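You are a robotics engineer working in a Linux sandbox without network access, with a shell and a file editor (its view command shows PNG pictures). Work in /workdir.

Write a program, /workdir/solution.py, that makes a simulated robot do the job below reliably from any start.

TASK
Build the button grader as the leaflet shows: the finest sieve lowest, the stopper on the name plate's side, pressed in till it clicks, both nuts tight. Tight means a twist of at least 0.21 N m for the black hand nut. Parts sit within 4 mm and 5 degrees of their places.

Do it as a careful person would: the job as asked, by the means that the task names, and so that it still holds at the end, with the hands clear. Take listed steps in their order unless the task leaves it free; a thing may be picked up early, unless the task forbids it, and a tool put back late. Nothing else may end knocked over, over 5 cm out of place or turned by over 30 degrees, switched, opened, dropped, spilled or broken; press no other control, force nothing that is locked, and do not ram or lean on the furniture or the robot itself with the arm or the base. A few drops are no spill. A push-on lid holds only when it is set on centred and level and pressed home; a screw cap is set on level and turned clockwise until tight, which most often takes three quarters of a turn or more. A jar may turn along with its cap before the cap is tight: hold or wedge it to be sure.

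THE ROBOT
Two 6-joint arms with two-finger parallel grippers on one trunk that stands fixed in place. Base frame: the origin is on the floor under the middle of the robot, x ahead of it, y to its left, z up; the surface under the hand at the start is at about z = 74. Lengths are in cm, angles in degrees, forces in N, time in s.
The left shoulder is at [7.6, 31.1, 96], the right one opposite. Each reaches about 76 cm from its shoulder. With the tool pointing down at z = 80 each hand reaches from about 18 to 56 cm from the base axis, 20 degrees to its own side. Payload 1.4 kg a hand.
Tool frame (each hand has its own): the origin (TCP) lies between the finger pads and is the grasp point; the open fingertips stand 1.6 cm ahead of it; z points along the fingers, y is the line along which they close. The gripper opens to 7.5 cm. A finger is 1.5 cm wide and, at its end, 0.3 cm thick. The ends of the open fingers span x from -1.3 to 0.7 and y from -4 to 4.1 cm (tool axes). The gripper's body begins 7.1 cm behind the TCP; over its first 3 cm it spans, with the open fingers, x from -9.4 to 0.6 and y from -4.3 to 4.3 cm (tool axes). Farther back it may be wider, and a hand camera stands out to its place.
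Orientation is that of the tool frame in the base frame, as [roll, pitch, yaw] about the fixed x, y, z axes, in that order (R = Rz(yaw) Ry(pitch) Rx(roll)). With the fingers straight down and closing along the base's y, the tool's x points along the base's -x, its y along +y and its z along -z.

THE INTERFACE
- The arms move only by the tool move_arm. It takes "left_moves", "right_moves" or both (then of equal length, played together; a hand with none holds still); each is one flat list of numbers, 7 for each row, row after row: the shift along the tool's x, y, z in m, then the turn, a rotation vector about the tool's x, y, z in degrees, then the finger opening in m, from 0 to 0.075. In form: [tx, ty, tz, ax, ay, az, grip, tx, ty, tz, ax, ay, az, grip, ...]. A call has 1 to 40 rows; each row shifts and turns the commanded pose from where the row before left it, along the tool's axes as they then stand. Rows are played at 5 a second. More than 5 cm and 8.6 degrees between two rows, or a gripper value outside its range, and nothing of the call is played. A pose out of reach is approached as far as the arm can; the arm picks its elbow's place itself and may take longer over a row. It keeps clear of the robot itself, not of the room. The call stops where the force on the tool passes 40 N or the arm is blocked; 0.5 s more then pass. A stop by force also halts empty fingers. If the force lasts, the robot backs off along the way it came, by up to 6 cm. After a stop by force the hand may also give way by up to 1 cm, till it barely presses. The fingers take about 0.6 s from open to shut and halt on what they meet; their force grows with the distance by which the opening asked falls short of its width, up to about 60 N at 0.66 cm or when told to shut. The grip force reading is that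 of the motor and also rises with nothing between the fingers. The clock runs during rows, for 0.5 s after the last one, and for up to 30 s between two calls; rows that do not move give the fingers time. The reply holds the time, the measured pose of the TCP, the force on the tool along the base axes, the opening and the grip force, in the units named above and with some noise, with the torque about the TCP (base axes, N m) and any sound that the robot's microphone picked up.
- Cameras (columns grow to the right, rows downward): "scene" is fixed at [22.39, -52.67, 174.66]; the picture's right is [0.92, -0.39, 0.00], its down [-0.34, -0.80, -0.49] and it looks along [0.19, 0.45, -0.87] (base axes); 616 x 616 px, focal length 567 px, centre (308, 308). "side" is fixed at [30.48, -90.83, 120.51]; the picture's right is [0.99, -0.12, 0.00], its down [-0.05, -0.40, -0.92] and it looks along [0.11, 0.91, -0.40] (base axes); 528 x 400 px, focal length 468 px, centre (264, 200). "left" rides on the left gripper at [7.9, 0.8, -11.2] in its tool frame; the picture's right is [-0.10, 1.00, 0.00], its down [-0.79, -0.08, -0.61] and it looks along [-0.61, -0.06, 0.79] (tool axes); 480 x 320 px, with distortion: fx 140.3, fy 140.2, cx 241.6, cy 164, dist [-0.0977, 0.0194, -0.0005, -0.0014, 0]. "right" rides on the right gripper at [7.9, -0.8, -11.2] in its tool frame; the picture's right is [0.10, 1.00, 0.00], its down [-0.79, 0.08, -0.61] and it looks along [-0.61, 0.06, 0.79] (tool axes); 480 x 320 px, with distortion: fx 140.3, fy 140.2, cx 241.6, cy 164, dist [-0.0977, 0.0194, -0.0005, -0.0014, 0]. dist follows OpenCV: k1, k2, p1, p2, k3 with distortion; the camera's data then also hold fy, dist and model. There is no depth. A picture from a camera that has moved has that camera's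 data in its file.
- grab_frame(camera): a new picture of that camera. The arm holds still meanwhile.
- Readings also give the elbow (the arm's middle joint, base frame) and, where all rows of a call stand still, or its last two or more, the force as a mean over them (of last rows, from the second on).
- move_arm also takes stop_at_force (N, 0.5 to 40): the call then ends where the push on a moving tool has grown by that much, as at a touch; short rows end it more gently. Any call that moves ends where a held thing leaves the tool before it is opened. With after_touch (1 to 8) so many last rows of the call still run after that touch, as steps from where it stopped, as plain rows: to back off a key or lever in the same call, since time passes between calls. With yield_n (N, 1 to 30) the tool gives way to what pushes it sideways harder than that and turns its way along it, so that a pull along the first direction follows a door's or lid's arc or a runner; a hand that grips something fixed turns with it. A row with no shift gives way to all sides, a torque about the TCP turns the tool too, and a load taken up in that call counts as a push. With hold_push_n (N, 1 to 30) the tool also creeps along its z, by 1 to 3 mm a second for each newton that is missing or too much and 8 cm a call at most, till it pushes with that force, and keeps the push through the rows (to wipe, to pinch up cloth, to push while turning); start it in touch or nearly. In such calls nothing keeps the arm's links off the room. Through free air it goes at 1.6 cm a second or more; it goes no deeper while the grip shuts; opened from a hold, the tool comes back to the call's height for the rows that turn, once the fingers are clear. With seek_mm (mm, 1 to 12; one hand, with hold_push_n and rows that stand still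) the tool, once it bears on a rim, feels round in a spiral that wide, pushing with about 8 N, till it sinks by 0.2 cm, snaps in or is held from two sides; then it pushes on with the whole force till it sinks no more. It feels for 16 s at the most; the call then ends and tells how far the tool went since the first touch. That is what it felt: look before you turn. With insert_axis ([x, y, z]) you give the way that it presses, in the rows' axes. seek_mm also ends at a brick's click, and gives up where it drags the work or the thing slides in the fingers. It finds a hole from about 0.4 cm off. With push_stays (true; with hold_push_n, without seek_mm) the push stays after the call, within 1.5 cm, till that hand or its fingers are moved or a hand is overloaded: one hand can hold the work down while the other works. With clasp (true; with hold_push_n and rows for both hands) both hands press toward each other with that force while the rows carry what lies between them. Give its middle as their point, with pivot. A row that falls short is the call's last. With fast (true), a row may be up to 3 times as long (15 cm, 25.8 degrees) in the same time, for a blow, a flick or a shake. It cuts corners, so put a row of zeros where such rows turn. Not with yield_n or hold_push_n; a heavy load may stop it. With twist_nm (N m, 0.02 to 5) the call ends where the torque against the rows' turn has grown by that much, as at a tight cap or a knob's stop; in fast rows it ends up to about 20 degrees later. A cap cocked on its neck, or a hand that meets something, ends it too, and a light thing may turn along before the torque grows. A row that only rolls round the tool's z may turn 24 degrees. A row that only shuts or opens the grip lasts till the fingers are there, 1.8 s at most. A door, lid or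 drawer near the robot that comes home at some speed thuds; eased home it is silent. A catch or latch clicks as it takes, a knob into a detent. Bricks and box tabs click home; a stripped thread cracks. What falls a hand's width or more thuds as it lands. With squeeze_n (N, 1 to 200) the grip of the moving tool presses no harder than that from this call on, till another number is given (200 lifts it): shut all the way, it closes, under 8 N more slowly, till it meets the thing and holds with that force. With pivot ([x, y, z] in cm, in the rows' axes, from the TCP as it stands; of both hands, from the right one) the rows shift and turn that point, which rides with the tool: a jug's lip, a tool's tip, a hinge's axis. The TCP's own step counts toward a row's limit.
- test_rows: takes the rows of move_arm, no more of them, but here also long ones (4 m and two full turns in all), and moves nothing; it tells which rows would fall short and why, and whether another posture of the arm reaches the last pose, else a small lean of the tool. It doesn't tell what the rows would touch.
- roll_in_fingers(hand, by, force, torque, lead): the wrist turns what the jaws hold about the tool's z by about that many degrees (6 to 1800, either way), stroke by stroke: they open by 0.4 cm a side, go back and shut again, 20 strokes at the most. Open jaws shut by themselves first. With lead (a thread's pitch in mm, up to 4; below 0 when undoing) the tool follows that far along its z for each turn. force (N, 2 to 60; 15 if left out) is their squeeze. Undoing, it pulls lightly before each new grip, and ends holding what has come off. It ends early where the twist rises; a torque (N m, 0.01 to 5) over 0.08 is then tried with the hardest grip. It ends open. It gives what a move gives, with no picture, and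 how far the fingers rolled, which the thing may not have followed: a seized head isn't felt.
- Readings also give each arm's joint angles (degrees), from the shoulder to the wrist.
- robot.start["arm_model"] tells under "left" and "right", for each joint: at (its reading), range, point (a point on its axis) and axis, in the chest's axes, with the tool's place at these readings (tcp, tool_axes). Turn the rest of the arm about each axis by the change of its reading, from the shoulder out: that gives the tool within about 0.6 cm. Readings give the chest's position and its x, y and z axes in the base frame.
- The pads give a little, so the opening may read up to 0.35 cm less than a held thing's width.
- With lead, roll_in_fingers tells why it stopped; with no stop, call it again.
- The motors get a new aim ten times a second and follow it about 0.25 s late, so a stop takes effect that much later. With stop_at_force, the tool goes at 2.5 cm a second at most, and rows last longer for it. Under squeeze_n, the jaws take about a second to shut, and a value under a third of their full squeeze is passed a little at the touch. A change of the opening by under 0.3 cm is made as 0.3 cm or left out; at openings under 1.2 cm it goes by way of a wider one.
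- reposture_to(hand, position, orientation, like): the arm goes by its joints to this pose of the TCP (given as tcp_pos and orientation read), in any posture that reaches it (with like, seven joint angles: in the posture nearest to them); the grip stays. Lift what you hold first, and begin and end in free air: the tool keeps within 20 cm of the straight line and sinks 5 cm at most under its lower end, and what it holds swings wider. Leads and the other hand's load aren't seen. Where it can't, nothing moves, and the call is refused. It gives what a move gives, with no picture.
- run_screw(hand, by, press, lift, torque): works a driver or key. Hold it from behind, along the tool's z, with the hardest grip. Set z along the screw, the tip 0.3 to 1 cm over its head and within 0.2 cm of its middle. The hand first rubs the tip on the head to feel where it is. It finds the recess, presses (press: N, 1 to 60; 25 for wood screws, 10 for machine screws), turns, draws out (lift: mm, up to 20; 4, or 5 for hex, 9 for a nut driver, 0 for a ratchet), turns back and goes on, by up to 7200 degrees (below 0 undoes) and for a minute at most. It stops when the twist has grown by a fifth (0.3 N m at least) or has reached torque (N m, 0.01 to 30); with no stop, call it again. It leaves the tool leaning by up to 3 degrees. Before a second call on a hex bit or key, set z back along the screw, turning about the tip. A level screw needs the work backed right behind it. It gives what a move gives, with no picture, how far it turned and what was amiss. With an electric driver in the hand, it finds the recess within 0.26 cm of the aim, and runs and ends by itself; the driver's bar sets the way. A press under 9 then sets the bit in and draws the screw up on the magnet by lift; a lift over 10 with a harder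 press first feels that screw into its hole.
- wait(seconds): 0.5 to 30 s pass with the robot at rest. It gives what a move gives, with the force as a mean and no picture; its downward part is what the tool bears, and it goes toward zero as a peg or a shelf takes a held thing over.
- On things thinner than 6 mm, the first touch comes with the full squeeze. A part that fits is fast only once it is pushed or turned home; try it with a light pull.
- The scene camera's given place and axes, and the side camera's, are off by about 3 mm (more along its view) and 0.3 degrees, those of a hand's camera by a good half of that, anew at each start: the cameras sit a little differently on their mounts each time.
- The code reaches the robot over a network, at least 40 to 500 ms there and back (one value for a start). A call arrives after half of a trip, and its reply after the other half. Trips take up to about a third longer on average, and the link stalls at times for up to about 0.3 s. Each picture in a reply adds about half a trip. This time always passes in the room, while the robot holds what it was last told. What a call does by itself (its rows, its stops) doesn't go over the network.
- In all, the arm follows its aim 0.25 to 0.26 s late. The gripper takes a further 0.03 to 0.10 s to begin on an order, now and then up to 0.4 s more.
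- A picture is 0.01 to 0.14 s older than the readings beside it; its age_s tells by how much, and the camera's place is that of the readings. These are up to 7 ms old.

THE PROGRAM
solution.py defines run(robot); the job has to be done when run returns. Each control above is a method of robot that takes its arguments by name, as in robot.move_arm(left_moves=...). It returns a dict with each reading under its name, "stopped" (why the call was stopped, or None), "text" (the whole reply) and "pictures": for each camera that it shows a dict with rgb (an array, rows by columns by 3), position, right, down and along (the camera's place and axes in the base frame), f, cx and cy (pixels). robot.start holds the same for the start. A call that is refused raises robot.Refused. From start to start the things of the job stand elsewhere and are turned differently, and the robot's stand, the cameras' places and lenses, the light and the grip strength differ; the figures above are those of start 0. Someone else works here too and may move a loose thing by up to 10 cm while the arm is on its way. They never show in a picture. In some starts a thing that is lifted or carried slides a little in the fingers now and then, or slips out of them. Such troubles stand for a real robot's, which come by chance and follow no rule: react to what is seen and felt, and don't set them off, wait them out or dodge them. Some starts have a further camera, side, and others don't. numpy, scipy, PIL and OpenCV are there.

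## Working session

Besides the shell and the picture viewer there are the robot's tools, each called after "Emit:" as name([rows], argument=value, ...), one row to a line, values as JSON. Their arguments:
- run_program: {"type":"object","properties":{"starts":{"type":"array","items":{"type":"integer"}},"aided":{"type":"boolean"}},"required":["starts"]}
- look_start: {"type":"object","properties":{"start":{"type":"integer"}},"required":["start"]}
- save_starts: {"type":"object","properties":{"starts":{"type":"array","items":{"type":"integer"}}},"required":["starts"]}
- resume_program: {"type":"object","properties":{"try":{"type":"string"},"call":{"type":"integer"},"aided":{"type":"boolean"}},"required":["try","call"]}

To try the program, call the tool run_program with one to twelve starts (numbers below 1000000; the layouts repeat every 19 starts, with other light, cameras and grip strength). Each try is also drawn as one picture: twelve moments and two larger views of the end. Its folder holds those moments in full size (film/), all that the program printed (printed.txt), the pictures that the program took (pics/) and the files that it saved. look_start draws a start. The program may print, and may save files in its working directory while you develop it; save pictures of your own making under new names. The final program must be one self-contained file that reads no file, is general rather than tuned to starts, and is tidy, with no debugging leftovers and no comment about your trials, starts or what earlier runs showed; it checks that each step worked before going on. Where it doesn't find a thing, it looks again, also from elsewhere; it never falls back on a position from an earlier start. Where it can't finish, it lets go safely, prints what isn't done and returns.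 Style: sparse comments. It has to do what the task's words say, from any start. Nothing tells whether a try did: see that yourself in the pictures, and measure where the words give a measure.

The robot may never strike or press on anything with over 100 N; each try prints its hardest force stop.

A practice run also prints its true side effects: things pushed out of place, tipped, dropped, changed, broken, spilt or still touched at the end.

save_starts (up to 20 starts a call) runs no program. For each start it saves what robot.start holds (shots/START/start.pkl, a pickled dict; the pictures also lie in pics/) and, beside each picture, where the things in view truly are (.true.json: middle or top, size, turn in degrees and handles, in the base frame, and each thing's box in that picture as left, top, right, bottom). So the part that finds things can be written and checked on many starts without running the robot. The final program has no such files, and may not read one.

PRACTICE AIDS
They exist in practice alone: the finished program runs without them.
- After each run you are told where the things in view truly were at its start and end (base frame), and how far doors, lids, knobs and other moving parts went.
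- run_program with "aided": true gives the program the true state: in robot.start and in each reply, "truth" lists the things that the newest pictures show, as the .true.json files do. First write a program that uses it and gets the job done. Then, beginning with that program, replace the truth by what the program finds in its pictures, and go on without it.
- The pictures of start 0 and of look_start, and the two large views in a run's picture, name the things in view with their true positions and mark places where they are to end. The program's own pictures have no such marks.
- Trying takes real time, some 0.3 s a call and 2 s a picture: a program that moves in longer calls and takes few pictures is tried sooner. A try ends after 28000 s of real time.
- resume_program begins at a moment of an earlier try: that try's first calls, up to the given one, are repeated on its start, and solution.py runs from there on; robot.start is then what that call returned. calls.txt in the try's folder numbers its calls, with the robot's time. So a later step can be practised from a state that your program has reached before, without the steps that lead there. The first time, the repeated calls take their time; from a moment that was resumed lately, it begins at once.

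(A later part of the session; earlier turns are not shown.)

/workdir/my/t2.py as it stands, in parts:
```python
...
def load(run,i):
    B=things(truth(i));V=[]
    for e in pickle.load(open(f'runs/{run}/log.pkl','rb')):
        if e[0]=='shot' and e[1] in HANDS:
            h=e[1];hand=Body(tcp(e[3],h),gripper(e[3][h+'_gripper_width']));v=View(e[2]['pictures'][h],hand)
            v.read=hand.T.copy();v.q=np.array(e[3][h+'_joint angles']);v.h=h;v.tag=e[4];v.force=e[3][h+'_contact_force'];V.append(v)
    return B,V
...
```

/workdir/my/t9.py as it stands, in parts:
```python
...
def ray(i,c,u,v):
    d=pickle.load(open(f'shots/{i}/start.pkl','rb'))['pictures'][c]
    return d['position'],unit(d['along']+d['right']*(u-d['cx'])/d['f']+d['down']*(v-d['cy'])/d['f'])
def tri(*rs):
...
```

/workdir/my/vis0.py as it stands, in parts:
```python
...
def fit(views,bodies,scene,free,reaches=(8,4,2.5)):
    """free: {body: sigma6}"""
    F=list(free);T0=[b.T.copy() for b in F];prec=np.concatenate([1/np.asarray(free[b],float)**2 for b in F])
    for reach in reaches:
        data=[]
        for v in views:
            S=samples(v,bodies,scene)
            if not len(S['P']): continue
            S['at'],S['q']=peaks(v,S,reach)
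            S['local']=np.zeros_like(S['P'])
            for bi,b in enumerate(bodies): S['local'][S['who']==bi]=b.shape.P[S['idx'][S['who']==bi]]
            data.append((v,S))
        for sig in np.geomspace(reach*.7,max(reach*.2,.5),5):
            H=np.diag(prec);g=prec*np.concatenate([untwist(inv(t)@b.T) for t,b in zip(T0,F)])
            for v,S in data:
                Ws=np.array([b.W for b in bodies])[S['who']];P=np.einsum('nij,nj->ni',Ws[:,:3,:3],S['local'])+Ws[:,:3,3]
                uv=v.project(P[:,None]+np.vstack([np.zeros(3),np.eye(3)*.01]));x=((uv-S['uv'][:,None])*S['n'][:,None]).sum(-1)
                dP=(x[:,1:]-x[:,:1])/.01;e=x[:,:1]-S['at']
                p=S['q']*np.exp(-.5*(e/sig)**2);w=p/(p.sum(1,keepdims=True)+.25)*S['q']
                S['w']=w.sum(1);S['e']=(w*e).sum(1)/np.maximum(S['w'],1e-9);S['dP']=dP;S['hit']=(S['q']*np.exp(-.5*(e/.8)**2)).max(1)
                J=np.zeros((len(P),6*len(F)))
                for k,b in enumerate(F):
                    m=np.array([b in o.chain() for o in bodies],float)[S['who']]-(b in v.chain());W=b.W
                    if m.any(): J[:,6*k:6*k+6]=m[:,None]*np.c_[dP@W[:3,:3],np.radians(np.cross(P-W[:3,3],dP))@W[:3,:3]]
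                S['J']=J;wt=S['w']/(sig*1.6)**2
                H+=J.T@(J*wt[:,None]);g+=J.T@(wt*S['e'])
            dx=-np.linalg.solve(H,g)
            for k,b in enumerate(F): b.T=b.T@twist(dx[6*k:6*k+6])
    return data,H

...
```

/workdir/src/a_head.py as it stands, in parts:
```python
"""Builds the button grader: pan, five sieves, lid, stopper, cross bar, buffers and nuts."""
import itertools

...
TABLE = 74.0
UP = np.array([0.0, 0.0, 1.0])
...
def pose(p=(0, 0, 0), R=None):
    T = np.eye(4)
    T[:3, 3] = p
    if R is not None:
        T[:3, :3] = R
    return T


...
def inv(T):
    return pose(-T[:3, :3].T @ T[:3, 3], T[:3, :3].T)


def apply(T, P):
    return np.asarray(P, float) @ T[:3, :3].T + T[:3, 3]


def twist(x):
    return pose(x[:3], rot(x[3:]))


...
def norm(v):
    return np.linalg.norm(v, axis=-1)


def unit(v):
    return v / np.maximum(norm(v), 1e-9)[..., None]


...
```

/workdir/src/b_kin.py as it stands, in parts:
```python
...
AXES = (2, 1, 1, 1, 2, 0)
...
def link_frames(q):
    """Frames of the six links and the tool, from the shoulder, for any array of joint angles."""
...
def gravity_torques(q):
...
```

Emit:
run_program(starts=[0,1,2,3,4,5,6,7,8,9], aided=true)

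```text
start 0: the program ran to its end; ended at 90 s after 35 calls; force stops 0; side effects: none; picture: runs/007_start0/film.png
truly, at the start (base frame, cm): grader base middle [49.3, 14.6, 86.4], turned -84.0 degrees; white catch pan middle [64.0, 55.2, 75.5], turned 103.0 degrees; red sieve middle [60.8, -7.1, 75.5], turned 95.0 degrees; yellow sieve middle [45.7, 37.6, 75.5], turned -83.0 degrees; green sieve middle [72.7, -22.5, 75.5], turned 113.0 degrees; blue sieve middle [47.2, 53.6, 75.5], turned -122.0 degrees; black sieve middle [44.1, -6.2, 75.5], turned -91.0 degrees; wooden lid middle [60.6, 34.4, 75.5], turned -94.0 degrees; cross bar middle [29.7, 25.6, 74.6], turned 91.0 degrees; rubber buffer middle [38.4, -40.3, 74.5], turned -65.0 degrees; rubber buffer middle [30.8, -2.6, 74.5], turned 49.0 degrees; orange stopper middle [33.0, -22.9, 75.1], turned -157.0 degrees; black hand nut middle [33.2, -12.1, 74.8], turned -123.0 degrees; black hand nut middle [48.9, -21.3, 74.8], turned -140.0 degrees
truly, at the end (base frame, cm): grader base middle [49.3, 14.6, 86.4], turned -84.0 degrees; white catch pan middle [64.0, 55.2, 75.5], turned 103.0 degrees; red sieve middle [60.8, -7.1, 75.5], turned 95.0 degrees; yellow sieve middle [45.7, 37.6, 75.5], turned -83.0 degrees; green sieve middle [72.7, -22.5, 75.5], turned 113.0 degrees; blue sieve middle [47.2, 53.6, 75.5], turned -122.0 degrees; black sieve middle [44.1, -6.2, 75.5], turned -91.0 degrees; wooden lid middle [60.6, 34.4, 75.5], turned -94.0 degrees; cross bar middle [29.7, 25.6, 74.6], turned 91.0 degrees; rubber buffer middle [38.4, -40.3, 74.5], turned -65.0 degrees; rubber buffer middle [30.8, -2.6, 74.5], turned 49.0 degrees; orange stopper middle [33.0, -22.9, 75.1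], turned -157.0 degrees; black hand nut middle [33.2, -12.1, 74.8], turned -123.0 degrees; black hand nut middle [48.9, -21.3, 74.8], turned -140.0 degrees

start 1: the program ran to its end; ended at 82 s after 35 calls; force stops 0; side effects: none; picture: runs/007_start1/film.png
truly, at the start (base frame, cm): grader base middle [45.1, 9.4, 86.4], turned 177.0 degrees; white catch pan middle [54.7, 48.4, 75.5], turned -120.0 degrees; red sieve middle [50.5, -8.3, 75.5], turned 109.0 degrees; yellow sieve middle [31.0, 32.3, 75.5], turned 70.0 degrees; green sieve middle [36.2, -28.8, 75.5], turned 170.0 degrees; blue sieve middle [35.6, 56.3, 75.5], turned 83.0 degrees; black sieve middle [27.1, -13.8, 75.5], turned 165.0 degrees; wooden lid middle [49.1, 26.3, 75.5], turned -66.0 degrees; cross bar middle [23.2, 7.0, 74.6], turned 112.0 degrees; rubber buffer middle [32.0, -39.1, 74.5], turned 179.0 degrees; rubber buffer middle [49.9, -23.9, 74.5], turned 158.0 degrees; orange stopper middle [37.6, -7.7, 75.1], turned 22.0 degrees; black hand nut middle [20.9, -26.5, 74.8], turned 179.0 degrees; black hand nut middle [22.1, -32.1, 74.8], turned 153.0 degrees
truly, at the end (base frame, cm): grader base middle [45.1, 9.4, 86.4], turned 177.0 degrees; white catch pan middle [54.7, 48.4, 75.5], turned -120.0 degrees; red sieve middle [50.5, -8.3, 75.5], turned 109.0 degrees; yellow sieve middle [31.0, 32.3, 75.5], turned 70.0 degrees; green sieve middle [36.2, -28.8, 75.5], turned 170.0 degrees; blue sieve middle [35.6, 56.3, 75.5], turned 83.0 degrees; black sieve middle [27.1, -13.8, 75.5], turned 165.0 degrees; wooden lid middle [49.1, 26.3, 75.5], turned -66.0 degrees; cross bar middle [23.2, 7.0, 74.6], turned 112.0 degrees; rubber buffer middle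 [32.0, -39.1, 74.5], turned 179.0 degrees; rubber buffer middle [49.9, -23.9, 74.5], turned 158.0 degrees; orange stopper middle [37.6, -7.7, 75.1], turned 22.0 degrees; black hand nut middle [20.9, -26.5, 74.8], turned 179.0 degrees; black hand nut middle [22.1, -32.1, 74.8], turned 153.0 degrees

start 2: the program ran to its end; ended at 94 s after 35 calls; force stops 0; side effects: none; picture: runs/007_start2/film.png
truly, at the start (base frame, cm): grader base middle [43.4, 12.6, 86.4], turned -172.0 degrees; white catch pan middle [47.8, 63.7, 75.5], turned -179.0 degrees; red sieve middle [47.4, -4.4, 75.5], turned -98.0 degrees; yellow sieve middle [34.2, 33.6, 75.5], turned 0.0 degrees; green sieve middle [41.1, -29.1, 75.5], turned -178.0 degrees; blue sieve middle [30.8, 53.0, 75.5], turned 104.0 degrees; black sieve middle [28.5, -5.4, 75.5], turned -74.0 degrees; wooden lid middle [49.7, 38.9, 75.5], turned 78.0 degrees; cross bar middle [26.7, 15.5, 74.6], turned -86.0 degrees; rubber buffer middle [61.7, -10.5, 74.5], turned -121.0 degrees; rubber buffer middle [39.6, -18.0, 74.5], turned -171.0 degrees; orange stopper middle [18.1, -2.2, 75.1], turned 82.0 degrees; black hand nut middle [21.1, 15.4, 74.8], turned -172.0 degrees; black hand nut middle [24.0, -17.8, 74.8], turned 116.0 degrees
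truly, at the end (base frame, cm): grader base middle [43.4, 12.6, 86.4], turned -172.0 degrees; white catch pan middle [47.8, 63.7, 75.5], turned -179.0 degrees; red sieve middle [47.4, -4.4, 75.5], turned -98.0 degrees; yellow sieve middle [34.2, 33.6, 75.5], turned 0.0 degrees; green sieve middle [41.1, -29.1, 75.5], turned -178.0 degrees; blue sieve middle [30.8, 53.0, 75.5], turned 104.0 degrees; black sieve middle [28.5, -5.4, 75.5], turned -74.0 degrees; wooden lid middle [49.7, 38.9, 75.5], turned 78.0 degrees; cross bar middle [26.7, 15.5, 74.6], turned -86.0 degrees; rubber buffer middle [61.7, -10.5, 74.5], turned -121.0 degrees; rubber buffer middle [39.6, -18.0, 74.5], turned -171.0 degrees; orange stopper middle [18.1, -2.2, 75.1], turned 82.0 degrees; black hand nut middle [21.1, 15.4, 74.8], turned -172.0 degrees; black hand nut middle [24.0, -17.8, 74.8], turned 116.0 degrees

start 3: the program ran to its end; ended at 82 s after 35 calls; force stops 0; side effects: none; picture: runs/007_start3/film.png
truly, at the start (base frame, cm): grader base middle [45.7, 6.4, 86.4], turned -90.0 degrees; white catch pan middle [59.8, 42.5, 75.5], turned -62.0 degrees; red sieve middle [59.4, -15.9, 75.5], turned 171.0 degrees; yellow sieve middle [34.6, 30.9, 75.5], turned -76.0 degrees; green sieve middle [56.6, -39.0, 75.5], turned -39.0 degrees; blue sieve middle [34.0, 47.2, 75.5], turned 167.0 degrees; black sieve middle [37.3, -16.2, 75.5], turned -11.0 degrees; wooden lid middle [59.8, 26.1, 75.5], turned -84.0 degrees; cross bar middle [30.2, 10.8, 74.6], turned -63.0 degrees; rubber buffer middle [40.6, -27.4, 74.5], turned -148.0 degrees; rubber buffer middle [32.6, -33.6, 74.5], turned 17.0 degrees; orange stopper middle [39.9, -47.0, 75.1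], turned -104.0 degrees; black hand nut middle [27.3, -29.6, 74.8], turned -136.0 degrees; black hand nut middle [35.1, -28.1, 74.8], turned 30.0 degrees
truly, at the end (base frame, cm): grader base middle [45.7, 6.4, 86.4], turned -90.0 degrees; white catch pan middle [59.8, 42.5, 75.5], turned -62.0 degrees; red sieve middle [59.4, -15.9, 75.5], turned 171.0 degrees; yellow sieve middle [34.6, 30.9, 75.5], turned -76.0 degrees; green sieve middle [56.6, -39.0, 75.5], turned -39.0 degrees; blue sieve middle [34.0, 47.2, 75.5], turned 167.0 degrees; black sieve middle [37.3, -16.2, 75.5], turned -11.0 degrees; wooden lid middle [59.8, 26.1, 75.5], turned -84.0 degrees; cross bar middle [30.2, 10.8, 74.6], turned -63.0 degrees; rubber buffer middle [40.6, -27.4, 74.5], turned -148.0 degrees; rubber buffer middle [32.6, -33.6, 74.5], turned 17.0 degrees; orange stopper middle [39.9, -47.0, 75.1], turned -104.0 degrees; black hand nut middle [27.3, -29.6, 74.8], turned -136.0 degrees; black hand nut middle [35.1, -28.1, 74.8], turned 30.0 degrees

start 4: the program ran to its end; ended at 79 s after 35 calls; force stops 0; side effects: none; picture: runs/007_start4/film.png
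truly, at the start (base frame, cm): grader base middle [58.4, -0.9, 86.4], turned -100.0 degrees; white catch pan middle [68.5, 40.5, 75.5], turned -123.0 degrees; red sieve middle [66.3, -22.6, 75.5], turned 92.0 degrees; yellow sieve middle [44.1, 23.2, 75.5], turned -88.0 degrees; green sieve middle [64.8, -45.3, 75.5], turned 11.0 degrees; blue sieve middle [43.2, 38.4, 75.5], turned -107.0 degrees; black sieve middle [47.0, -21.0, 75.5], turned -90.0 degrees; wooden lid middle [63.7, 21.3, 75.5], turned -155.0 degrees; cross bar middle [40.3, 1.8, 74.6], turned -67.0 degrees; rubber buffer middle [39.7, -29.9, 74.5], turned 104.0 degrees; rubber buffer middle [45.3, -12.0, 74.5], turned 99.0 degrees; orange stopper middle [42.2, -41.5, 75.1], turned -173.0 degrees; black hand nut middle [45.5, -32.0, 74.8], turned -115.0 degrees; black hand nut middle [35.0, -13.4, 74.8], turned -110.0 degrees
truly, at the end (base frame, cm): grader base middle [58.4, -0.9, 86.4], turned -100.0 degrees; white catch pan middle [68.5, 40.5, 75.5], turned -123.0 degrees; red sieve middle [66.3, -22.6, 75.5], turned 92.0 degrees; yellow sieve middle [44.1, 23.2, 75.5], turned -88.0 degrees; green sieve middle [64.8, -45.3, 75.5], turned 11.0 degrees; blue sieve middle [43.2, 38.4, 75.5], turned -107.0 degrees; black sieve middle [47.0, -21.0, 75.5], turned -90.0 degrees; wooden lid middle [63.7, 21.3, 75.5], turned -155.0 degrees; cross bar middle [40.3, 1.8, 74.6], turned -67.0 degrees; rubber buffer middle [39.7, -29.9, 74.5], turned 104.0 degrees; rubber buffer middle [45.3, -12.0, 74.5], turned 99.0 degrees; orange stopper middle [42.2, -41.5, 75.1], turned -173.0 degrees; black hand nut middle [45.5, -32.0, 74.8], turned -115.0 degrees; black hand nut middle [35.0, -13.4, 74.8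], turned -110.0 degrees

start 5: the program ran to its end; ended at 91 s after 35 calls; force stops 0; side effects: none; picture: runs/007_start5/film.png
truly, at the start (base frame, cm): grader base middle [53.3, 16.7, 86.4], turned -91.0 degrees; white catch pan middle [76.0, 49.1, 75.5], turned -130.0 degrees; red sieve middle [62.6, -5.5, 75.5], turned -106.0 degrees; yellow sieve middle [39.1, 39.1, 75.5], turned -96.0 degrees; green sieve middle [47.2, -30.4, 75.5], turned -161.0 degrees; blue sieve middle [38.5, 56.5, 75.5], turned 172.0 degrees; black sieve middle [36.1, -12.6, 75.5], turned -1.0 degrees; wooden lid middle [60.1, 39.3, 75.5], turned -85.0 degrees; cross bar middle [35.5, 18.2, 74.6], turned -81.0 degrees; rubber buffer middle [30.8, -23.2, 74.5], turned -87.0 degrees; rubber buffer middle [38.4, -0.6, 74.5], turned -131.0 degrees; orange stopper middle [50.7, -1.0, 75.1], turned -151.0 degrees; black hand nut middle [72.9, -25.2, 74.8], turned 9.0 degrees; black hand nut middle [51.5, -15.6, 74.8], turned -37.0 degrees
truly, at the end (base frame, cm): grader base middle [53.3, 16.7, 86.4], turned -91.0 degrees; white catch pan middle [76.0, 49.1, 75.5], turned -130.0 degrees; red sieve middle [62.6, -5.5, 75.5], turned -106.0 degrees; yellow sieve middle [39.1, 39.1, 75.5], turned -96.0 degrees; green sieve middle [47.2, -30.4, 75.5], turned -161.0 degrees; blue sieve middle [38.5, 56.5, 75.5], turned 172.0 degrees; black sieve middle [36.1, -12.6, 75.5], turned -1.0 degrees; wooden lid middle [60.1, 39.3, 75.5], turned -85.0 degrees; cross bar middle [35.5, 18.2, 74.6], turned -81.0 degrees; rubber buffer middle [30.8, -23.2, 74.5], turned -87.0 degrees; rubber buffer middle [38.4, -0.6, 74.5], turned -131.0 degrees; orange stopper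 middle [50.7, -1.0, 75.1], turned -151.0 degrees; black hand nut middle [72.9, -25.2, 74.8], turned 9.0 degrees; black hand nut middle [51.5, -15.6, 74.8], turned -37.0 degrees

start 6: the program ran to its end; ended at 88 s after 35 calls; force stops 0; side effects: none; picture: runs/007_start6/film.png
truly, at the start (base frame, cm): grader base middle [60.4, 9.6, 86.4], turned 39.0 degrees; white catch pan middle [57.1, 53.2, 75.5], turned 156.0 degrees; red sieve middle [64.6, -16.1, 75.5], turned -109.0 degrees; yellow sieve middle [42.1, 33.9, 75.5], turned -82.0 degrees; green sieve middle [53.9, -37.1, 75.5], turned 13.0 degrees; blue sieve middle [40.3, 51.3, 75.5], turned -67.0 degrees; black sieve middle [46.8, -10.7, 75.5], turned -88.0 degrees; wooden lid middle [68.7, 36.5, 75.5], turned -161.0 degrees; cross bar middle [44.3, 11.4, 74.6], turned -90.0 degrees; rubber buffer middle [48.3, -22.4, 74.5], turned 13.0 degrees; rubber buffer middle [41.7, -41.8, 74.5], turned 48.0 degrees; orange stopper middle [36.8, 7.8, 75.1], turned -19.0 degrees; black hand nut middle [38.7, -30.5, 74.8], turned -170.0 degrees; black hand nut middle [37.8, -21.7, 74.8], turned 4.0 degrees
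truly, at the end (base frame, cm): grader base middle [60.4, 9.6, 86.4], turned 39.0 degrees; white catch pan middle [57.1, 53.2, 75.5], turned 156.0 degrees; red sieve middle [64.6, -16.1, 75.5], turned -109.0 degrees; yellow sieve middle [42.1, 33.9, 75.5], turned -82.0 degrees; green sieve middle [53.9, -37.1, 75.5], turned 13.0 degrees; blue sieve middle [40.3, 51.3, 75.5], turned -67.0 degrees; black sieve middle [46.8, -10.7, 75.5], turned -88.0 degrees; wooden lid middle [68.7, 36.5, 75.5], turned -161.0 degrees; cross bar middle [44.3, 11.4, 74.6], turned -90.0 degrees; rubber buffer middle [48.3, -22.4, 74.5], turned 13.0 degrees; rubber buffer middle [41.7, -41.8, 74.5], turned 48.0 degrees; orange stopper middle [36.8, 7.8, 75.1], turned -19.0 degrees; black hand nut middle [38.7, -30.5, 74.8], turned -170.0 degrees; black hand nut middle [37.8, -21.7, 74.8], turned 4.0 degrees

start 7: the program ran to its end; ended at 82 s after 35 calls; force stops 0; side effects: none; picture: runs/007_start7/film.png
truly, at the start (base frame, cm): grader base middle [53.4, 6.1, 86.4], turned -95.0 degrees; white catch pan middle [74.3, 44.9, 75.5], turned -162.0 degrees; red sieve middle [45.9, -27.4, 75.5], turned -113.0 degrees; yellow sieve middle [42.8, 28.0, 75.5], turned -88.0 degrees; green sieve middle [71.6, -32.3, 75.5], turned 110.0 degrees; blue sieve middle [45.1, 47.7, 75.5], turned -3.0 degrees; black sieve middle [35.7, -8.0, 75.5], turned -30.0 degrees; wooden lid middle [58.7, 31.8, 75.5], turned -92.0 degrees; cross bar middle [31.7, 22.8, 74.6], turned -97.0 degrees; rubber buffer middle [43.4, -45.6, 74.5], turned 180.0 degrees; rubber buffer middle [64.2, -18.0, 74.5], turned 89.0 degrees; orange stopper middle [38.5, 13.2, 75.1], turned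 -122.0 degrees; black hand nut middle [33.4, 5.9, 74.8], turned 8.0 degrees; black hand nut middle [57.3, -32.1, 74.8], turned 16.0 degrees
truly, at the end (base frame, cm): grader base middle [53.4, 6.1, 86.4], turned -95.0 degrees; white catch pan middle [74.3, 44.9, 75.5], turned -162.0 degrees; red sieve middle [45.9, -27.4, 75.5], turned -113.0 degrees; yellow sieve middle [42.8, 28.0, 75.5], turned -88.0 degrees; green sieve middle [71.6, -32.3, 75.5], turned 110.0 degrees; blue sieve middle [45.1, 47.7, 75.5], turned -3.0 degrees; black sieve middle [35.7, -8.0, 75.5], turned -30.0 degrees; wooden lid middle [58.7, 31.8, 75.5], turned -92.0 degrees; cross bar middle [31.7, 22.8, 74.6], turned -97.0 degrees; rubber buffer middle [43.4, -45.6, 74.5], turned 180.0 degrees; rubber buffer middle [64.2, -18.0, 74.5], turned 89.0 degrees; orange stopper middle [38.5, 13.2, 75.1], turned -122.0 degrees; black hand nut middle [33.4, 5.9, 74.8], turned 8.0 degrees; black hand nut middle [57.3, -32.1, 74.8], turned 16.0 degrees

start 8: the program ran to its end; ended at 82 s after 35 calls; force stops 0; side effects: none; picture: runs/007_start8/film.png
truly, at the start (base frame, cm): grader base middle [39.1, 19.6, 86.4], turned -95.0 degrees; white catch pan middle [53.8, 61.2, 75.5], turned -126.0 degrees; red sieve middle [50.0, -2.2, 75.5], turned -116.0 degrees; yellow sieve middle [30.0, 41.3, 75.5], turned -70.0 degrees; green sieve middle [34.5, -30.9, 75.5], turned 25.0 degrees; blue sieve middle [35.0, 70.5, 75.5], turned -81.0 degrees; black sieve middle [30.6, -3.8, 75.5], turned -45.0 degrees; wooden lid middle [47.3, 39.8, 75.5], turned -92.0 degrees; cross bar middle [51.7, 20.5, 74.6], turned 99.0 degrees; rubber buffer middle [19.3, -0.1,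 74.5], turned -107.0 degrees; rubber buffer middle [23.5, -29.5, 74.5], turned 131.0 degrees; orange stopper middle [23.4, -19.8, 75.1], turned -101.0 degrees; black hand nut middle [50.2, -14.8, 74.8], turned 136.0 degrees; black hand nut middle [45.9, -21.4, 74.8], turned -126.0 degrees; leaflet middle [71.5, 14.6, 87.3], turned -92.0 degrees
truly, at the end (base frame, cm): grader base middle [39.1, 19.6, 86.4], turned -95.0 degrees; white catch pan middle [53.8, 61.2, 75.5], turned -126.0 degrees; red sieve middle [50.0, -2.2, 75.5], turned -116.0 degrees; yellow sieve middle [30.0, 41.3, 75.5], turned -70.0 degrees; green sieve middle [34.5, -30.9, 75.5], turned 25.0 degrees; blue sieve middle [35.0, 70.5, 75.5], turned -81.0 degrees; black sieve middle [30.6, -3.8, 75.5], turned -45.0 degrees; wooden lid middle [47.3, 39.8, 75.5], turned -92.0 degrees; cross bar middle [51.7, 20.5, 74.6], turned 99.0 degrees; rubber buffer middle [19.3, -0.1, 74.5], turned -107.0 degrees; rubber buffer middle [23.5, -29.5, 74.5], turned 131.0 degrees; orange stopper middle [23.4, -19.8, 75.1], turned -101.0 degrees; black hand nut middle [50.2, -14.8, 74.8], turned 136.0 degrees; black hand nut middle [45.9, -21.4, 74.8], turned -126.0 degrees

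start 9: the program ran to its end; ended at 86 s after 35 calls; force stops 0; side effects: none; picture: runs/007_start9/film.png
truly, at the start (base frame, cm): grader base middle [44.2, 13.7, 86.4], turned -83.0 degrees; white catch pan middle [60.6, 53.7, 75.5], turned -43.0 degrees; red sieve middle [47.1, -7.4, 75.5], turned -89.0 degrees; yellow sieve middle [31.9, 34.6, 75.5], turned -105.0 degrees; green sieve middle [55.6, -24.9, 75.5], turned -144.0 degrees; blue sieve middle [28.1, 54.1, 75.5], turned -54.0 degrees; black sieve middle [33.0, -6.8, 75.5], turned -85.0 degrees; wooden lid middle [48.9, 35.6, 75.5], turned -100.0 degrees; cross bar middle [25.4, 17.3, 74.6], turned 136.0 degrees; rubber buffer middle [32.7, 6.0, 74.5], turned 12.0 degrees; rubber buffer middle [20.9, -15.0, 74.5], turned -85.0 degrees; orange stopper middle [21.8, 1.4, 75.1], turned 156.0 degrees; black hand nut middle [56.2, -2.8, 74.8], turned -99.0 degrees; black hand nut middle [42.8, -36.1, 74.8], turned 149.0 degrees
truly, at the end (base frame, cm): grader base middle [44.2, 13.7, 86.4], turned -83.0 degrees; white catch pan middle [60.6, 53.7, 75.5], turned -43.0 degrees; red sieve middle [47.1, -7.4, 75.5], turned -89.0 degrees; yellow sieve middle [31.9, 34.6, 75.5], turned -105.0 degrees; green sieve middle [55.6, -24.9, 75.5], turned -144.0 degrees; blue sieve middle [28.1, 54.1, 75.5], turned -54.0 degrees; black sieve middle [33.0, -6.8, 75.5], turned -85.0 degrees; wooden lid middle [48.9, 35.6, 75.5], turned -100.0 degrees; cross bar middle [25.4, 17.3, 74.6], turned 136.0 degrees; rubber buffer middle [32.7, 6.0, 74.5], turned 12.0 degrees; rubber buffer middle [20.9, -15.0, 74.5], turned -85.0 degrees; orange stopper middle [21.8, 1.4, 75.1], turned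 156.0 degrees; black hand nut middle [56.2, -2.8, 74.8], turned -99.0 degrees; black hand nut middle [42.8, -36.1, 74.8], turned 149.0 degrees
```

```bash
cd /workdir && ls runs/007_start0 runs/007_start0/pics | head -50; cat my/show.py; python3 my/show.py my/a.png 0.85 4 $(ls runs/007_start0/pics/*_left.png | tail -7) $(ls runs/007_start0/pics/*_right.png | tail -7)
```

```text
runs/007_start0:
calls.txt
film
film.png
log.pkl
pics
printed.txt
solution.py

runs/007_start0/pics:
000_left.json
000_left.png
000_right.json
000_right.png
000_scene.json
000_scene.png
000_side.json
000_side.png
008_left.json
008_left.png
011_left.json
011_left.png
014_left.json
014_left.png
017_left.json
017_left.png
020_left.json
020_left.png
023_left.json
023_left.png
026_left.json
026_left.png
030_right.json
030_right.png
033_right.json
033_right.png
036_right.json
036_right.png
039_right.json
039_right.png
042_right.json
042_right.png
045_right.json
045_right.png
048_right.json
048_right.png
051_scene.json
051_scene.png
import sys,cv2,numpy as np
# usage: show.py out scale cols files...
out,k,cols=sys.argv[1],float(sys.argv[2]),int(sys.argv[3])
ims=[]
for f in sys.argv[4:]:
    box=None
    if ':' in f: f,b=f.split(':');box=list(map(int,b.split(',')))
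    im=cv2.imread(f)
    if box: im=im[box[1]:box[3],box[0]:box[2]]
    im=cv2.resize(im,None,fx=k,fy=k,interpolation=cv2.INTER_CUBIC if k>=1 else cv2.INTER_AREA)
    cv2.putText(im,f.split('/')[-1][:-4],(4,16),0,.55,(0,255,255),1);ims.append(im)
H=max(i.shape[0] for i in ims);W=max(i.shape[1] for i in ims)
rows=(len(ims)+cols-1)//cols
c=np.zeros((H*rows,W*cols,3),np.uint8)
for n,i in enumerate(ims): c[n//cols*H:n//cols*H+i.shape[0],n%cols*W:n%cols*W+i.shape[1]]=i
cv2.imwrite(out,c)
```

View /workdir/my/a.png

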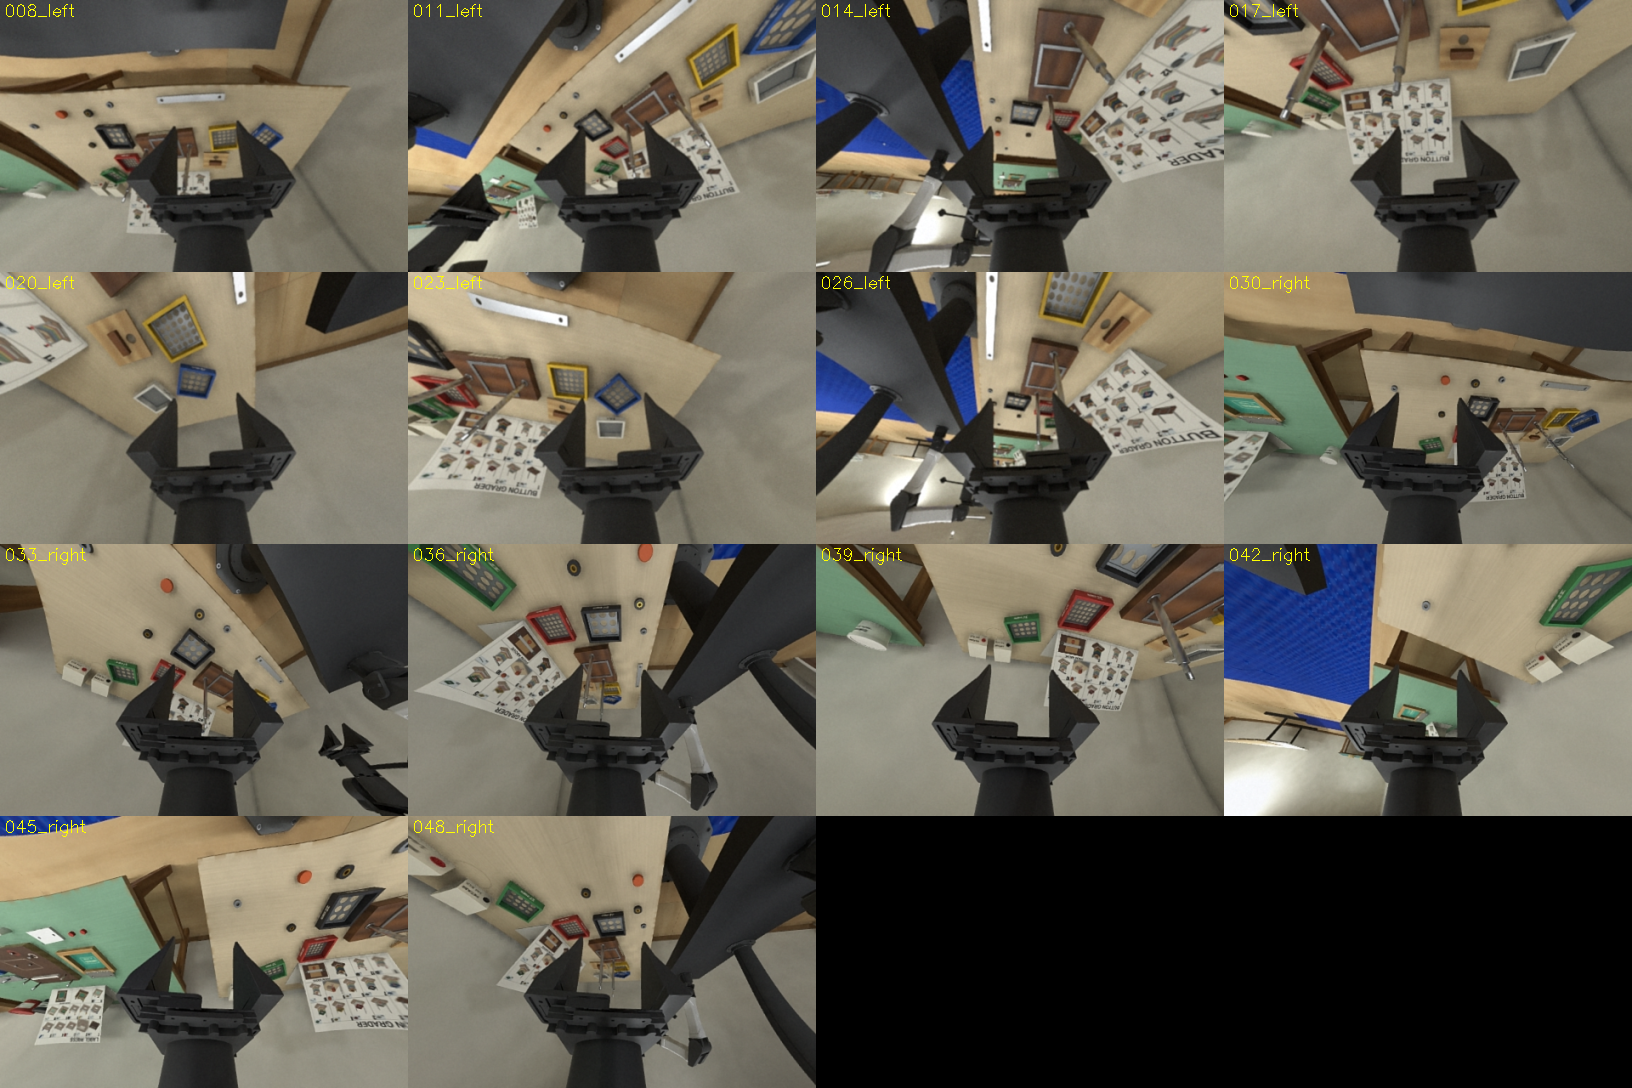

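```bash
cd /workdir && cat > src/c_model.py <<'E'


# ---------------------------------------------------------------- shapes of the things

PAINTS = dict(table=(175, 160, 130), white=(200, 194, 180), red=(168, 55, 48), yellow=(200, 160, 48),
              green=(70, 130, 76), blue=(50, 77, 130), black=(56, 56, 55), mesh=(100, 100, 98),
              floor=(105, 105, 100), walnut=(105, 70, 48), pine=(180, 143, 95), handle=(115, 74, 46),
              frame=(130, 130, 130), rod=(175, 165, 148), bar=(185, 184, 178), hole=(60, 55, 45),
              rubber=(135, 136, 136), orange=(200, 92, 52), brass=(160, 120, 45), plate=(255, 240, 190),
              robot=(40, 40, 38))
PAINT = {name: k for k, name in enumerate(PAINTS)}
COLOURS = np.array(list(PAINTS.values()), float)
SHINY = np.isin(list(PAINTS), ("mesh", "frame", "rod", "bar", "hole"))

TRAYS = ("white", "red", "yellow", "green", "blue", "black")
ROD_X, ROD_SHOULDER, ROD_TOP = 9.2, 21.5, 24.7
PITCH, DECK, HOLE_Y = 2.4, 3.2, -3.33


def box(x, y, heights, paint, at=(0, 0)):
    return np.array([[-x, -y], [x, -y], [x, y], [-x, y]], float) + at, heights, paint


def disc(r, heights, paint, at=(0, 0)):
    a = np.arange(24) * np.pi / 12
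    return np.c_[np.cos(a), np.sin(a)] * r * 1.005 + at, heights, paint


def walls(heights, paint):
    return [box(5.69, 0.4, heights, paint, (0, s * 5.29)) for s in (1, -1)] + \
           [box(0.4, 5.69, heights, paint, (s * 5.29, 0)) for s in (1, -1)]


class Shape:
    """Convex solids for casting rays, and points along their edges."""

    def __init__(self, prisms=(), hulls=()):
        self.solids, corners, edges = [], [], []
        for outline, (low, high), paint in prisms:
            following = np.roll(outline, -1, 0)
            along = unit(following - outline)
            normal = np.c_[along[:, 1], -along[:, 0], 0 * along[:, 0]]
            offsets = np.r_[(normal[:, :2] * outline).sum(1), high, -low]
            self.solids.append((np.vstack([normal, UP, -UP]), offsets, PAINT[paint]))
            for j, (a, b) in enumerate(zip(outline, following)):
                corners += [(*a, low), (*a, high)]
                edges.append((np.r_[a, high], np.r_[b, high], normal[j], UP))
                if high - low > 0.05:
                    edges.append((np.r_[a, low], np.r_[b, low], normal[j], -UP))
                    edges.append((np.r_[a, low], np.r_[a, high], normal[j], normal[j - 1]))
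        for points in hulls:
            planes = np.unique(ConvexHull(points).equations.round(4), axis=0)
            self.solids.append((planes[:, :3], -planes[:, 3], PAINT["robot"]))
            corners += list(points)
        rows = []
        for a, b, one, other in edges:
            count = int(np.ceil(norm(b - a) / 0.3))
            rows += [np.r_[a + (b - a) * (j + 0.5) / count, (b - a) / count, one, other] for j in range(count)]
        self.points, self.steps, self.face_a, self.face_b = np.split(np.reshape(rows, (-1, 12)), 4, 1)
        self.rank = np.arange(len(rows)) * 0.618034 % 1
        self.low, self.high = np.min(corners, 0), np.max(corners, 0)
        self.middle = (self.low + self.high) / 2
        self.radius = norm(corners - self.middle).max()


def make_shapes():
    rods = [disc(r, heights, paint, (s * ROD_X, 0)) for s in (1, -1) for r, heights, paint in (
        (1.03, (DECK, 3.67), "frame"), (0.68, (DECK, ROD_SHOULDER), "rod"), (0.38, (ROD_SHOULDER, ROD_TOP), "rod"))]
    parts = {kind: walls((0.6, 3.0), kind) + [box(4.89, 4.89, (0, 0.85), "floor" if kind == "white" else "mesh")]
             for kind in TRAYS}
    parts.update(
        base=[box(11.47, 6.97, (0.35, DECK), "walnut"), box(5.55, 0.01, (0.76, 2.77), "plate", (0, -6.98))]
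        + walls((DECK, 3.8), "frame") + rods,
        lid=[box(5.7, 5.7, (0.6, 1.38), "pine"), box(2.95, 1.04, (1.38, 3.05), "handle"),
             disc(0.95, (1.38, 1.39), "hole", (0, HOLE_Y))],
        bar=[box(10.79, 1.09, (0, 1.2), "bar")] + [disc(0.45, (1.2, 1.21), "hole", (s * ROD_X, 0)) for s in (1, -1)],
        buffer=[disc(1.08, (0, 1.0), "rubber"), disc(0.45, (1.0, 1.01), "hole")],
        nut=[disc(1.46, (0.6, 1.6), "black"), disc(0.75, (1.6, 1.61), "brass"), disc(0.42, (1.6, 1.62), "black")],
        stopper=[disc(1.48, (0.8, 2.1), "orange"), disc(0.97, (0, 0.8), "orange")])
    return {kind: Shape(prisms) for kind, prisms in parts.items()}


SHAPES = make_shapes()


@functools.lru_cache(None)
def gripper_shape(width):
    finger = ((0.8, -0.1, 1.7), (-1.4, -0.1, 1.7), (0.8, 0.4, 1.7), (-1.4, 0.4, 1.7), (0.9, -0.1, -7), (0.9, 2.4, -7),
              (0.9, 2.2, -5.2), (-9.4, -0.1, -5), (-9.4, 1.5, -5), (-9.4, -0.1, -7), (-9.4, 2, -7))
    return Shape(hulls=[[(x, s * (width / 2 + y), z) for x, y, z in finger] for s in (1, -1)] + [
        list(itertools.product((0.9, -9.4), (-4.6, 4.6), (-6.2, -10))),
        list(itertools.product((-1.2, -7.6), (-3.2, 3.2), (-10, -25)))])


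class Body:
    """A frame that hangs on another one, or on the room."""
    size = 6

    def __init__(self, T=None, parent=None, kind=None):
        self.T = np.eye(4) if T is None else T
        self.parent, self.kind, self.shape = parent, kind, SHAPES.get(kind)

    @property
    def W(self):
        return self.T if self.parent is None else self.parent.W @ self.T

    def chain(self):
        return [self] + (self.parent.chain() if self.parent else [])

    def motion(self):
        """Velocity at the room's origin and spin (radians) for a unit of each unknown."""
        W = self.W
        axes, spins = W[:3, :3].T, np.radians(W[:3, :3].T)
        return np.block([[axes, 0 * axes], [np.cross(W[:3, 3], spins), spins]]).T

    def nudge(self, x):
        self.T = self.T @ twist(x)


class Linkage(Body):
    """The joints of an arm: they stand off their readings and sag under weight."""
    size = 12

    def __init__(self, shoulder):
        super().__init__(parent=shoulder)
        self.error, self.lash, self.q = np.zeros(12), 0.0, None

    def true_angles(self, q):
        return q + self.error[:6] + self.error[6:] * gravity_torques(q)

    def read_angles(self, true):
        return true - self.error[:6] - self.error[6:] * gravity_torques(true - self.error[:6])

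    def set(self, q):
        self.q = q
        self.frames = link_frames(self.true_angles(q) + self.lash * np.eye(6)[0])
        self.T = self.frames[-1]

    def motion(self):
        frames = self.parent.W @ np.array(self.frames[:6])
        spins = np.radians(frames[np.arange(6), :3, AXES])
        joints = np.c_[np.cross(frames[:, :3, 3], spins), spins].T
        return np.c_[joints, joints * gravity_torques(self.q)]

    def nudge(self, x):
        self.error = self.error + x
        self.set(self.q)
E
cat > src/d_vision.py <<'E'


# ---------------------------------------------------------------- fitting shapes to pictures

OPPONENT = np.array([[1 / 3, 1 / 3, 1 / 3], [1.2, -1.2, 0], [-0.75, -0.75, 1.5]])


def tones(rgb):
    """Lightness, redness and blueness, in which a change of light is only a shift."""
    return np.log(np.maximum(rgb, 0) + 12.0) @ OPPONENT.T


def camera_pose(picture):
    u, _, vt = np.linalg.svd(np.c_[picture["right"], picture["down"], picture["along"]])
    return pose(picture["position"], u @ vt)


class View:
    def __init__(self, picture, camera):
        self.camera = camera
        self.rgb = np.asarray(picture["rgb"], np.float32)
        self.focal = np.array([picture["f"], picture.get("fy", picture["f"])])
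        self.centre = np.array([picture["cx"], picture["cy"]]) - 0.5
        self.dist = np.asarray(picture.get("dist", np.zeros(5)), float)

    def lens(self, Q):
        x = np.clip(Q[..., :2] / np.maximum(Q[..., 2:], 1e-3), -9, 9)
        a, b, k = x[..., :1], x[..., 1:], self.dist
        r = a * a + b * b
        skew = np.concatenate([2 * k[2] * a * b + k[3] * (r + 2 * a * a), k[2] * (r + 2 * b * b) + 2 * k[3] * a * b], -1)
        return (x * (1 + k[0] * r + k[1] * r * r + k[4] * r ** 3) + skew) * self.focal + self.centre

    def project(self, P):
        return self.lens(apply(inv(self.camera.W), P))

    def inside(self, uv):
        return ((uv > 3) & (uv < np.array(self.rgb.shape[1::-1]) - 4)).all(-1)

    def pixels(self, uv):
        uv = uv.astype(np.float32)
        return cv2.remap(self.rgb, uv[..., 0], uv[..., 1], cv2.INTER_CUBIC, borderMode=cv2.BORDER_REPLICATE)


def cast(eye, rays, scene):
    """Distance, paint and upward slope of the face that each ray meets first."""
    depth = np.where(rays[:, 2] < -1e-3, (TABLE - eye[2]) / np.minimum(rays[:, 2], -1e-3), 1e4)
    paint, slope = np.zeros(len(rays), int), np.ones(len(rays))
    for body in scene:
        W, shape = body.W, body.shape
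        origin, local = apply(inv(W), eye), rays @ W[:3, :3]
        middle = shape.middle - origin
        near = np.flatnonzero(middle @ middle - (local @ middle) ** 2 < shape.radius ** 2)
        for normals, offsets, own in shape.solids if len(near) else ():
            rate = local[near] @ normals.T + 1e-12
            crossing = (offsets - normals @ origin) / rate
            entries = np.where(rate < 0, crossing, -1e9)
            entry = entries.max(1)
            hit = (entry > 0) & (entry < depth[near]) & (entry < np.where(rate > 0, crossing, 1e9).min(1))
            k = near[hit]
            depth[k], paint[k], slope[k] = entry[hit], own, normals[entries[hit].argmax(1)] @ W[2, :3]
    return depth, paint, slope


class Edges:
    """Points on the edges of bodies that a view should show, and the like edges near them in its picture."""

    def __init__(self, view, bodies, scene, reach):
        self.view, self.bodies = view, bodies
        lens = view.camera.W
        eye, found = lens[:3, 3], []
        for k, body in enumerate(bodies):
            shape, W = body.shape, body.W
            sight = apply(inv(W), eye) - shape.points
            a, b = (sight * shape.face_a).sum(1) > 0, (sight * shape.face_b).sum(1) > 0
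            chosen = np.flatnonzero((a != b) | (a & b & ((shape.face_a * shape.face_b).sum(1) < 0.5)))
            local, step = shape.points[chosen], shape.steps[chosen] @ W[:3, :3].T
            P = apply(W, local)
            uv = view.project(P)
            run = view.project(P + 0.1 * step) - uv
            keep = view.inside(uv) & ((P - eye) @ lens[:3, 2] > 1.5) & (shape.rank[chosen] < norm(run) * 4)
            found.append(np.c_[np.full(len(P), k), local, P, step, uv, unit(run)[:, ::-1] * (-1, 1)][keep])
        owner, local, P, step, uv, across = np.split(np.vstack(found), (1, 4, 7, 10, 12), 1)
        side = unit(np.cross(P - eye, step))
        scale = ((view.project(P + 0.01 * side) - uv) * across).sum(1) / 0.01 + 1e-9
        half = 0.5 * side / scale[:, None]
        depth, paint, slope = (x.reshape(2, -1) for x in cast(eye, unit(np.vstack([P - half, P + half]) - eye), scene))
        expected = tones(COLOURS[paint] * (0.56 + 0.44 * np.clip(slope, 0, 1))[..., None])
        contrast, rod = expected[1] - expected[0], (paint == PAINT["rod"]).sum(0) == 1
        keep = (depth.min(0) > norm(P - eye) - 0.25 - 3 / np.abs(scale)) & ((norm(contrast) > 0.12) | rod) \
            & (paint != PAINT["robot"]).all(0)
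        self.owner, self.local, self.uv, self.across = owner[keep, 0].astype(int), local[keep], uv[keep], across[keep]
        self.match = np.zeros(keep.sum())
        if keep.any():
            self.search(contrast[keep], SHINY[paint[:, keep]].any(0), rod[keep], reach)

    def search(self, contrast, shiny, rod, reach):
        s = np.arange(-reach - 2, reach + 2.01, 0.5)
        across = self.across[:, None]
        line, along = self.uv[:, None] + s[:, None] * across, across[..., ::-1] * (1, -1)
        profile = sum(self.view.pixels(line + k * along) for k in (-0.8, 0, 0.8)) / 3
        steep, tone, s = norm(profile[:, 4:-2] - profile[:, 2:-4]), tones(profile), s[4:-4]
        weight = np.where(shiny[:, None, None], (0.3, 1, 1), 1.0)
        seen, wanted = (tone[:, 7:-1] - tone[:, 1:-7]) * weight, contrast[:, None] * weight
        like = np.clip(((unit(seen) * unit(wanted)).sum(-1) - 0.35) / 0.45, 0, 1) \
            * np.clip((norm(seen) / (norm(wanted) + 1e-6) - 0.12) / 0.33, 0, 1)
        before, here, after = steep[:, :-2], steep[:, 1:-1], steep[:, 2:]
        quality = np.where(rod[:, None], 0.6, like) * np.clip((here - 3) / 12, 0, 1) * ((here > before) & (here >= after))
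        offset = s + 0.25 * np.clip((before - after) / np.minimum(before - 2 * here + after, -1e-6), -1, 1)
        best = np.argsort(-quality * (1 - 0.3 * np.abs(s) / reach), 1)[:, :3]
        self.offset, self.quality = np.take_along_axis(offset, best, 1), np.take_along_axis(quality, best, 1)

    def equations(self, spread):
        """For each body: normal equations for its motion against the camera."""
        if not len(self.owner):
            return
        W = np.array([body.W for body in self.bodies])[self.owner]
        P = np.einsum("nij,nj->ni", W[:, :3, :3], self.local) + W[:, :3, 3]
        uv = self.view.project(P[:, None] + 0.01 * np.eye(4)[:, 1:])
        x = ((uv - self.uv[:, None]) * self.across[:, None]).sum(-1)
        gradient, error = (x[:, 1:] - x[:, :1]) / 0.01, x[:, :1] - self.offset
        belief = self.quality * np.exp(-0.5 * (error / spread) ** 2)
        weight = self.quality * belief / (belief.sum(1, keepdims=True) + 0.25) / (1.6 * spread) ** 2
        self.match = (np.minimum(2 * self.quality, 1) * np.exp(-0.5 * error ** 2)).max(1)
        rows = np.c_[gradient, np.cross(P, gradient)]
        for k in np.unique(self.owner):
            own = self.owner == k
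            yield self.bodies[k], rows[own].T @ (rows * weight.sum(1)[:, None])[own], rows[own].T @ (weight * error).sum(1)[own]

    def support(self, body):
        """How many edge points of the body should show, and how many of them do."""
        own = self.owner == self.bodies.index(body)
        return np.array([own.sum(), self.match[own].sum()])


class Belief:
    """A Kalman filter over the places of all things and the errors of arms and cameras."""

    def __init__(self):
        self.slots, self.cov = {}, np.zeros((0, 0))

    def reset(self, body, sigma):
        if body not in self.slots:
            self.slots[body] = slice(len(self.cov), len(self.cov) + body.size)
            self.cov = np.pad(self.cov, (0, body.size))
        self.loosen(body, sigma, 0.0)

    def loosen(self, body, sigma, keep=1.0):
        k = self.slots[body]
        self.cov[k] *= keep
        self.cov[:, k] *= keep
        self.cov[k, k] += np.diag(np.square(sigma))

    def coupling(self, body, other, motions):
        J = np.zeros((6, len(self.cov)))
        for sign, chain in ((1, body.chain()), (-1, other.chain() if other else ())):
            for link in chain:
                if link in self.slots:
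                    if link not in motions:
                        motions[link] = link.motion()
                    J[:, self.slots[link]] += sign * motions[link]
        return J

    def doubt(self, body, other=None):
        """Standard deviations of a body's pose against another, in its own axes."""
        J = np.linalg.solve(body.motion(), self.coupling(body, other, {}))
        return np.sqrt(np.abs(np.diag(J @ self.cov @ J.T)))

    def shift(self, x):
        for body, k in self.slots.items():
            if np.abs(x[k]).max() > 1e-9:
                body.nudge(x[k])

    def fit(self, views, bodies, scene, reaches):
        """Moves everything till the edges of the bodies lie on those in the pictures; returns their support."""
        n = len(self.cov)
        moved, eye, slack = np.zeros(n), np.eye(n), np.diag(np.square([0.015] * 3 + [0.1] * 3))
        for reach in reaches:
            edges = [Edges(view, bodies, scene, reach) for view in views]
            for spread in np.geomspace(0.7 * reach, max(0.2 * reach, 0.5), 4):
                H, g, motions = np.zeros((n, n)), np.zeros(n), {}
                for seen in edges:
                    for body, A, b in seen.equations(spread):
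                        J = self.coupling(body, seen.view.camera, motions)
                        wanted, got = seen.support(body)
                        trust = 1.0 if reach > reaches[-1] else np.clip(got / wanted / 0.2 - 1, 0, 1)
                        soften = trust * np.linalg.inv(np.eye(6) + A @ motions[body] @ slack @ motions[body].T)
                        H, g = H + J.T @ soften @ A @ J, g + J.T @ soften @ b
                total = self.cov @ np.linalg.solve(eye + H @ self.cov, H @ moved - g)
                self.shift(total - moved)
                moved = total
        cov = np.linalg.solve(eye + self.cov @ H, self.cov)
        self.cov, self.edges = (cov + cov.T) / 2, edges
        return {body: sum(seen.support(body) for seen in edges) for body in bodies}
E
sed -i 's/^import itertools/import functools\nimport itertools/' src/a_head.py
python3 - <<'E'
import pickle,numpy as np
L=pickle.load(open('/workdir/runs/007_start0/log.pkl','rb'))
s=L[0];print(s[2].keys(), s[2]['pictures']['left'].keys()); print({k:v for k,v in s[2]['pictures']['left'].items() if k!='rgb'}); print(s[3]['text'])
for k in range(10):
    L=pickle.load(open('/workdir/runs/007_start%d/log.pkl'%k,'rb'));o={}
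    for s in L:
        for t in s[2]['truth']:
            if t['name'].split()[0] not in 'grader white red yellow green blue black wooden cross rubber orange' : o[t['name']]=(t['centre'],t['yaw'],t['size'])
    print(k,o)
E
```

```text
dict_keys(['stopped', 'text', 'taken', 'truth', 'pictures']) dict_keys(['position', 'right', 'down', 'along', 'f', 'cx', 'cy', 'fy', 'dist', 'model', 'age_s', 'rgb'])
{'position': array([ 15.03,  30.93, 111.53]), 'right': array([0.0999, 0.9949, 0.0093]), 'down': array([ 0.7226, -0.079 ,  0.6868]), 'along': array([ 0.684 , -0.0618, -0.7268]), 'f': 140.3, 'cx': 241.6, 'cy': 164.0, 'fy': 140.2, 'dist': array([-0.0977,  0.0194, -0.0005, -0.0014,  0.    ]), 'model': 'radial', 'age_s': 0.021}
clock: 13.2
left_tcp_pos: [23.99, 30.1, 101.11]
left_orientation: [-180.0, 5.7, 179.9]
left_contact_force: [1.7, 0.4, 2.3]
left_mean force: [1.78, 1.02, 1.39]
left_torque: [-0.03, 0.03, -0.05]
left_gripper_width: 7.5
left_grasp_force: 0.1
left_joint angles: [-0.3, -15.1, 0.0, 109.8, 79.7, 90.0, -0.4]
left_elbow: [1.09, 30.0, 121.51]
right_tcp_pos: [24.04, -29.83, 101.04]
right_orientation: [179.8, 5.5, 179.8]
right_contact_force: [1.2, 0.9, 1.7]
right_mean force: [2.36, 1.26, 1.91]
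right_torque: [0.02, 0.07, -0.02]
right_gripper_width: 7.5
right_grasp_force: 0.0
right_joint angles: [0.3, -15.0, 0.0, 109.9, 79.6, 89.9, 0.5]
right_elbow: [1.22, -30.01, 121.52]
left joints allow a turn about the tool's z of: [130.0, -130.0]
chest position: [-0.0, -0.01, 96.0]
chest axes: [[1.0, 0.0, 0.0], [0.0, 1.0, 0.0], [0.0, 0.0, 1.0]]
0 {'leaflet': ([79.8, 10.7, 87.3], -90.0, [42.0, 19.3, 26.5])}
1 {'leaflet': ([74.2, 8.4, 87.3], -96.0, [42.0, 19.3, 26.5])}
2 {'leaflet': ([73.5, 16.3, 87.3], -87.0, [42.0, 19.3, 26.5])}
3 {'leaflet': ([79.5, -4.0, 87.3], -85.0, [42.0, 19.3, 26.5])}
4 {}
5 {'leaflet': ([82.7, 8.4, 87.3], -86.0, [42.0, 19.3, 26.5])}
6 {}
7 {'leaflet': ([81.1, 7.7, 87.3], -76.0, [42.0, 19.3, 26.5])}
8 {'leaflet': ([71.5, 14.6, 87.3], -92.0, [42.0, 19.3, 26.5])}
9 {'leaflet': ([72.1, 12.7, 87.3], -82.0, [42.0, 19.3, 26.5])}
```

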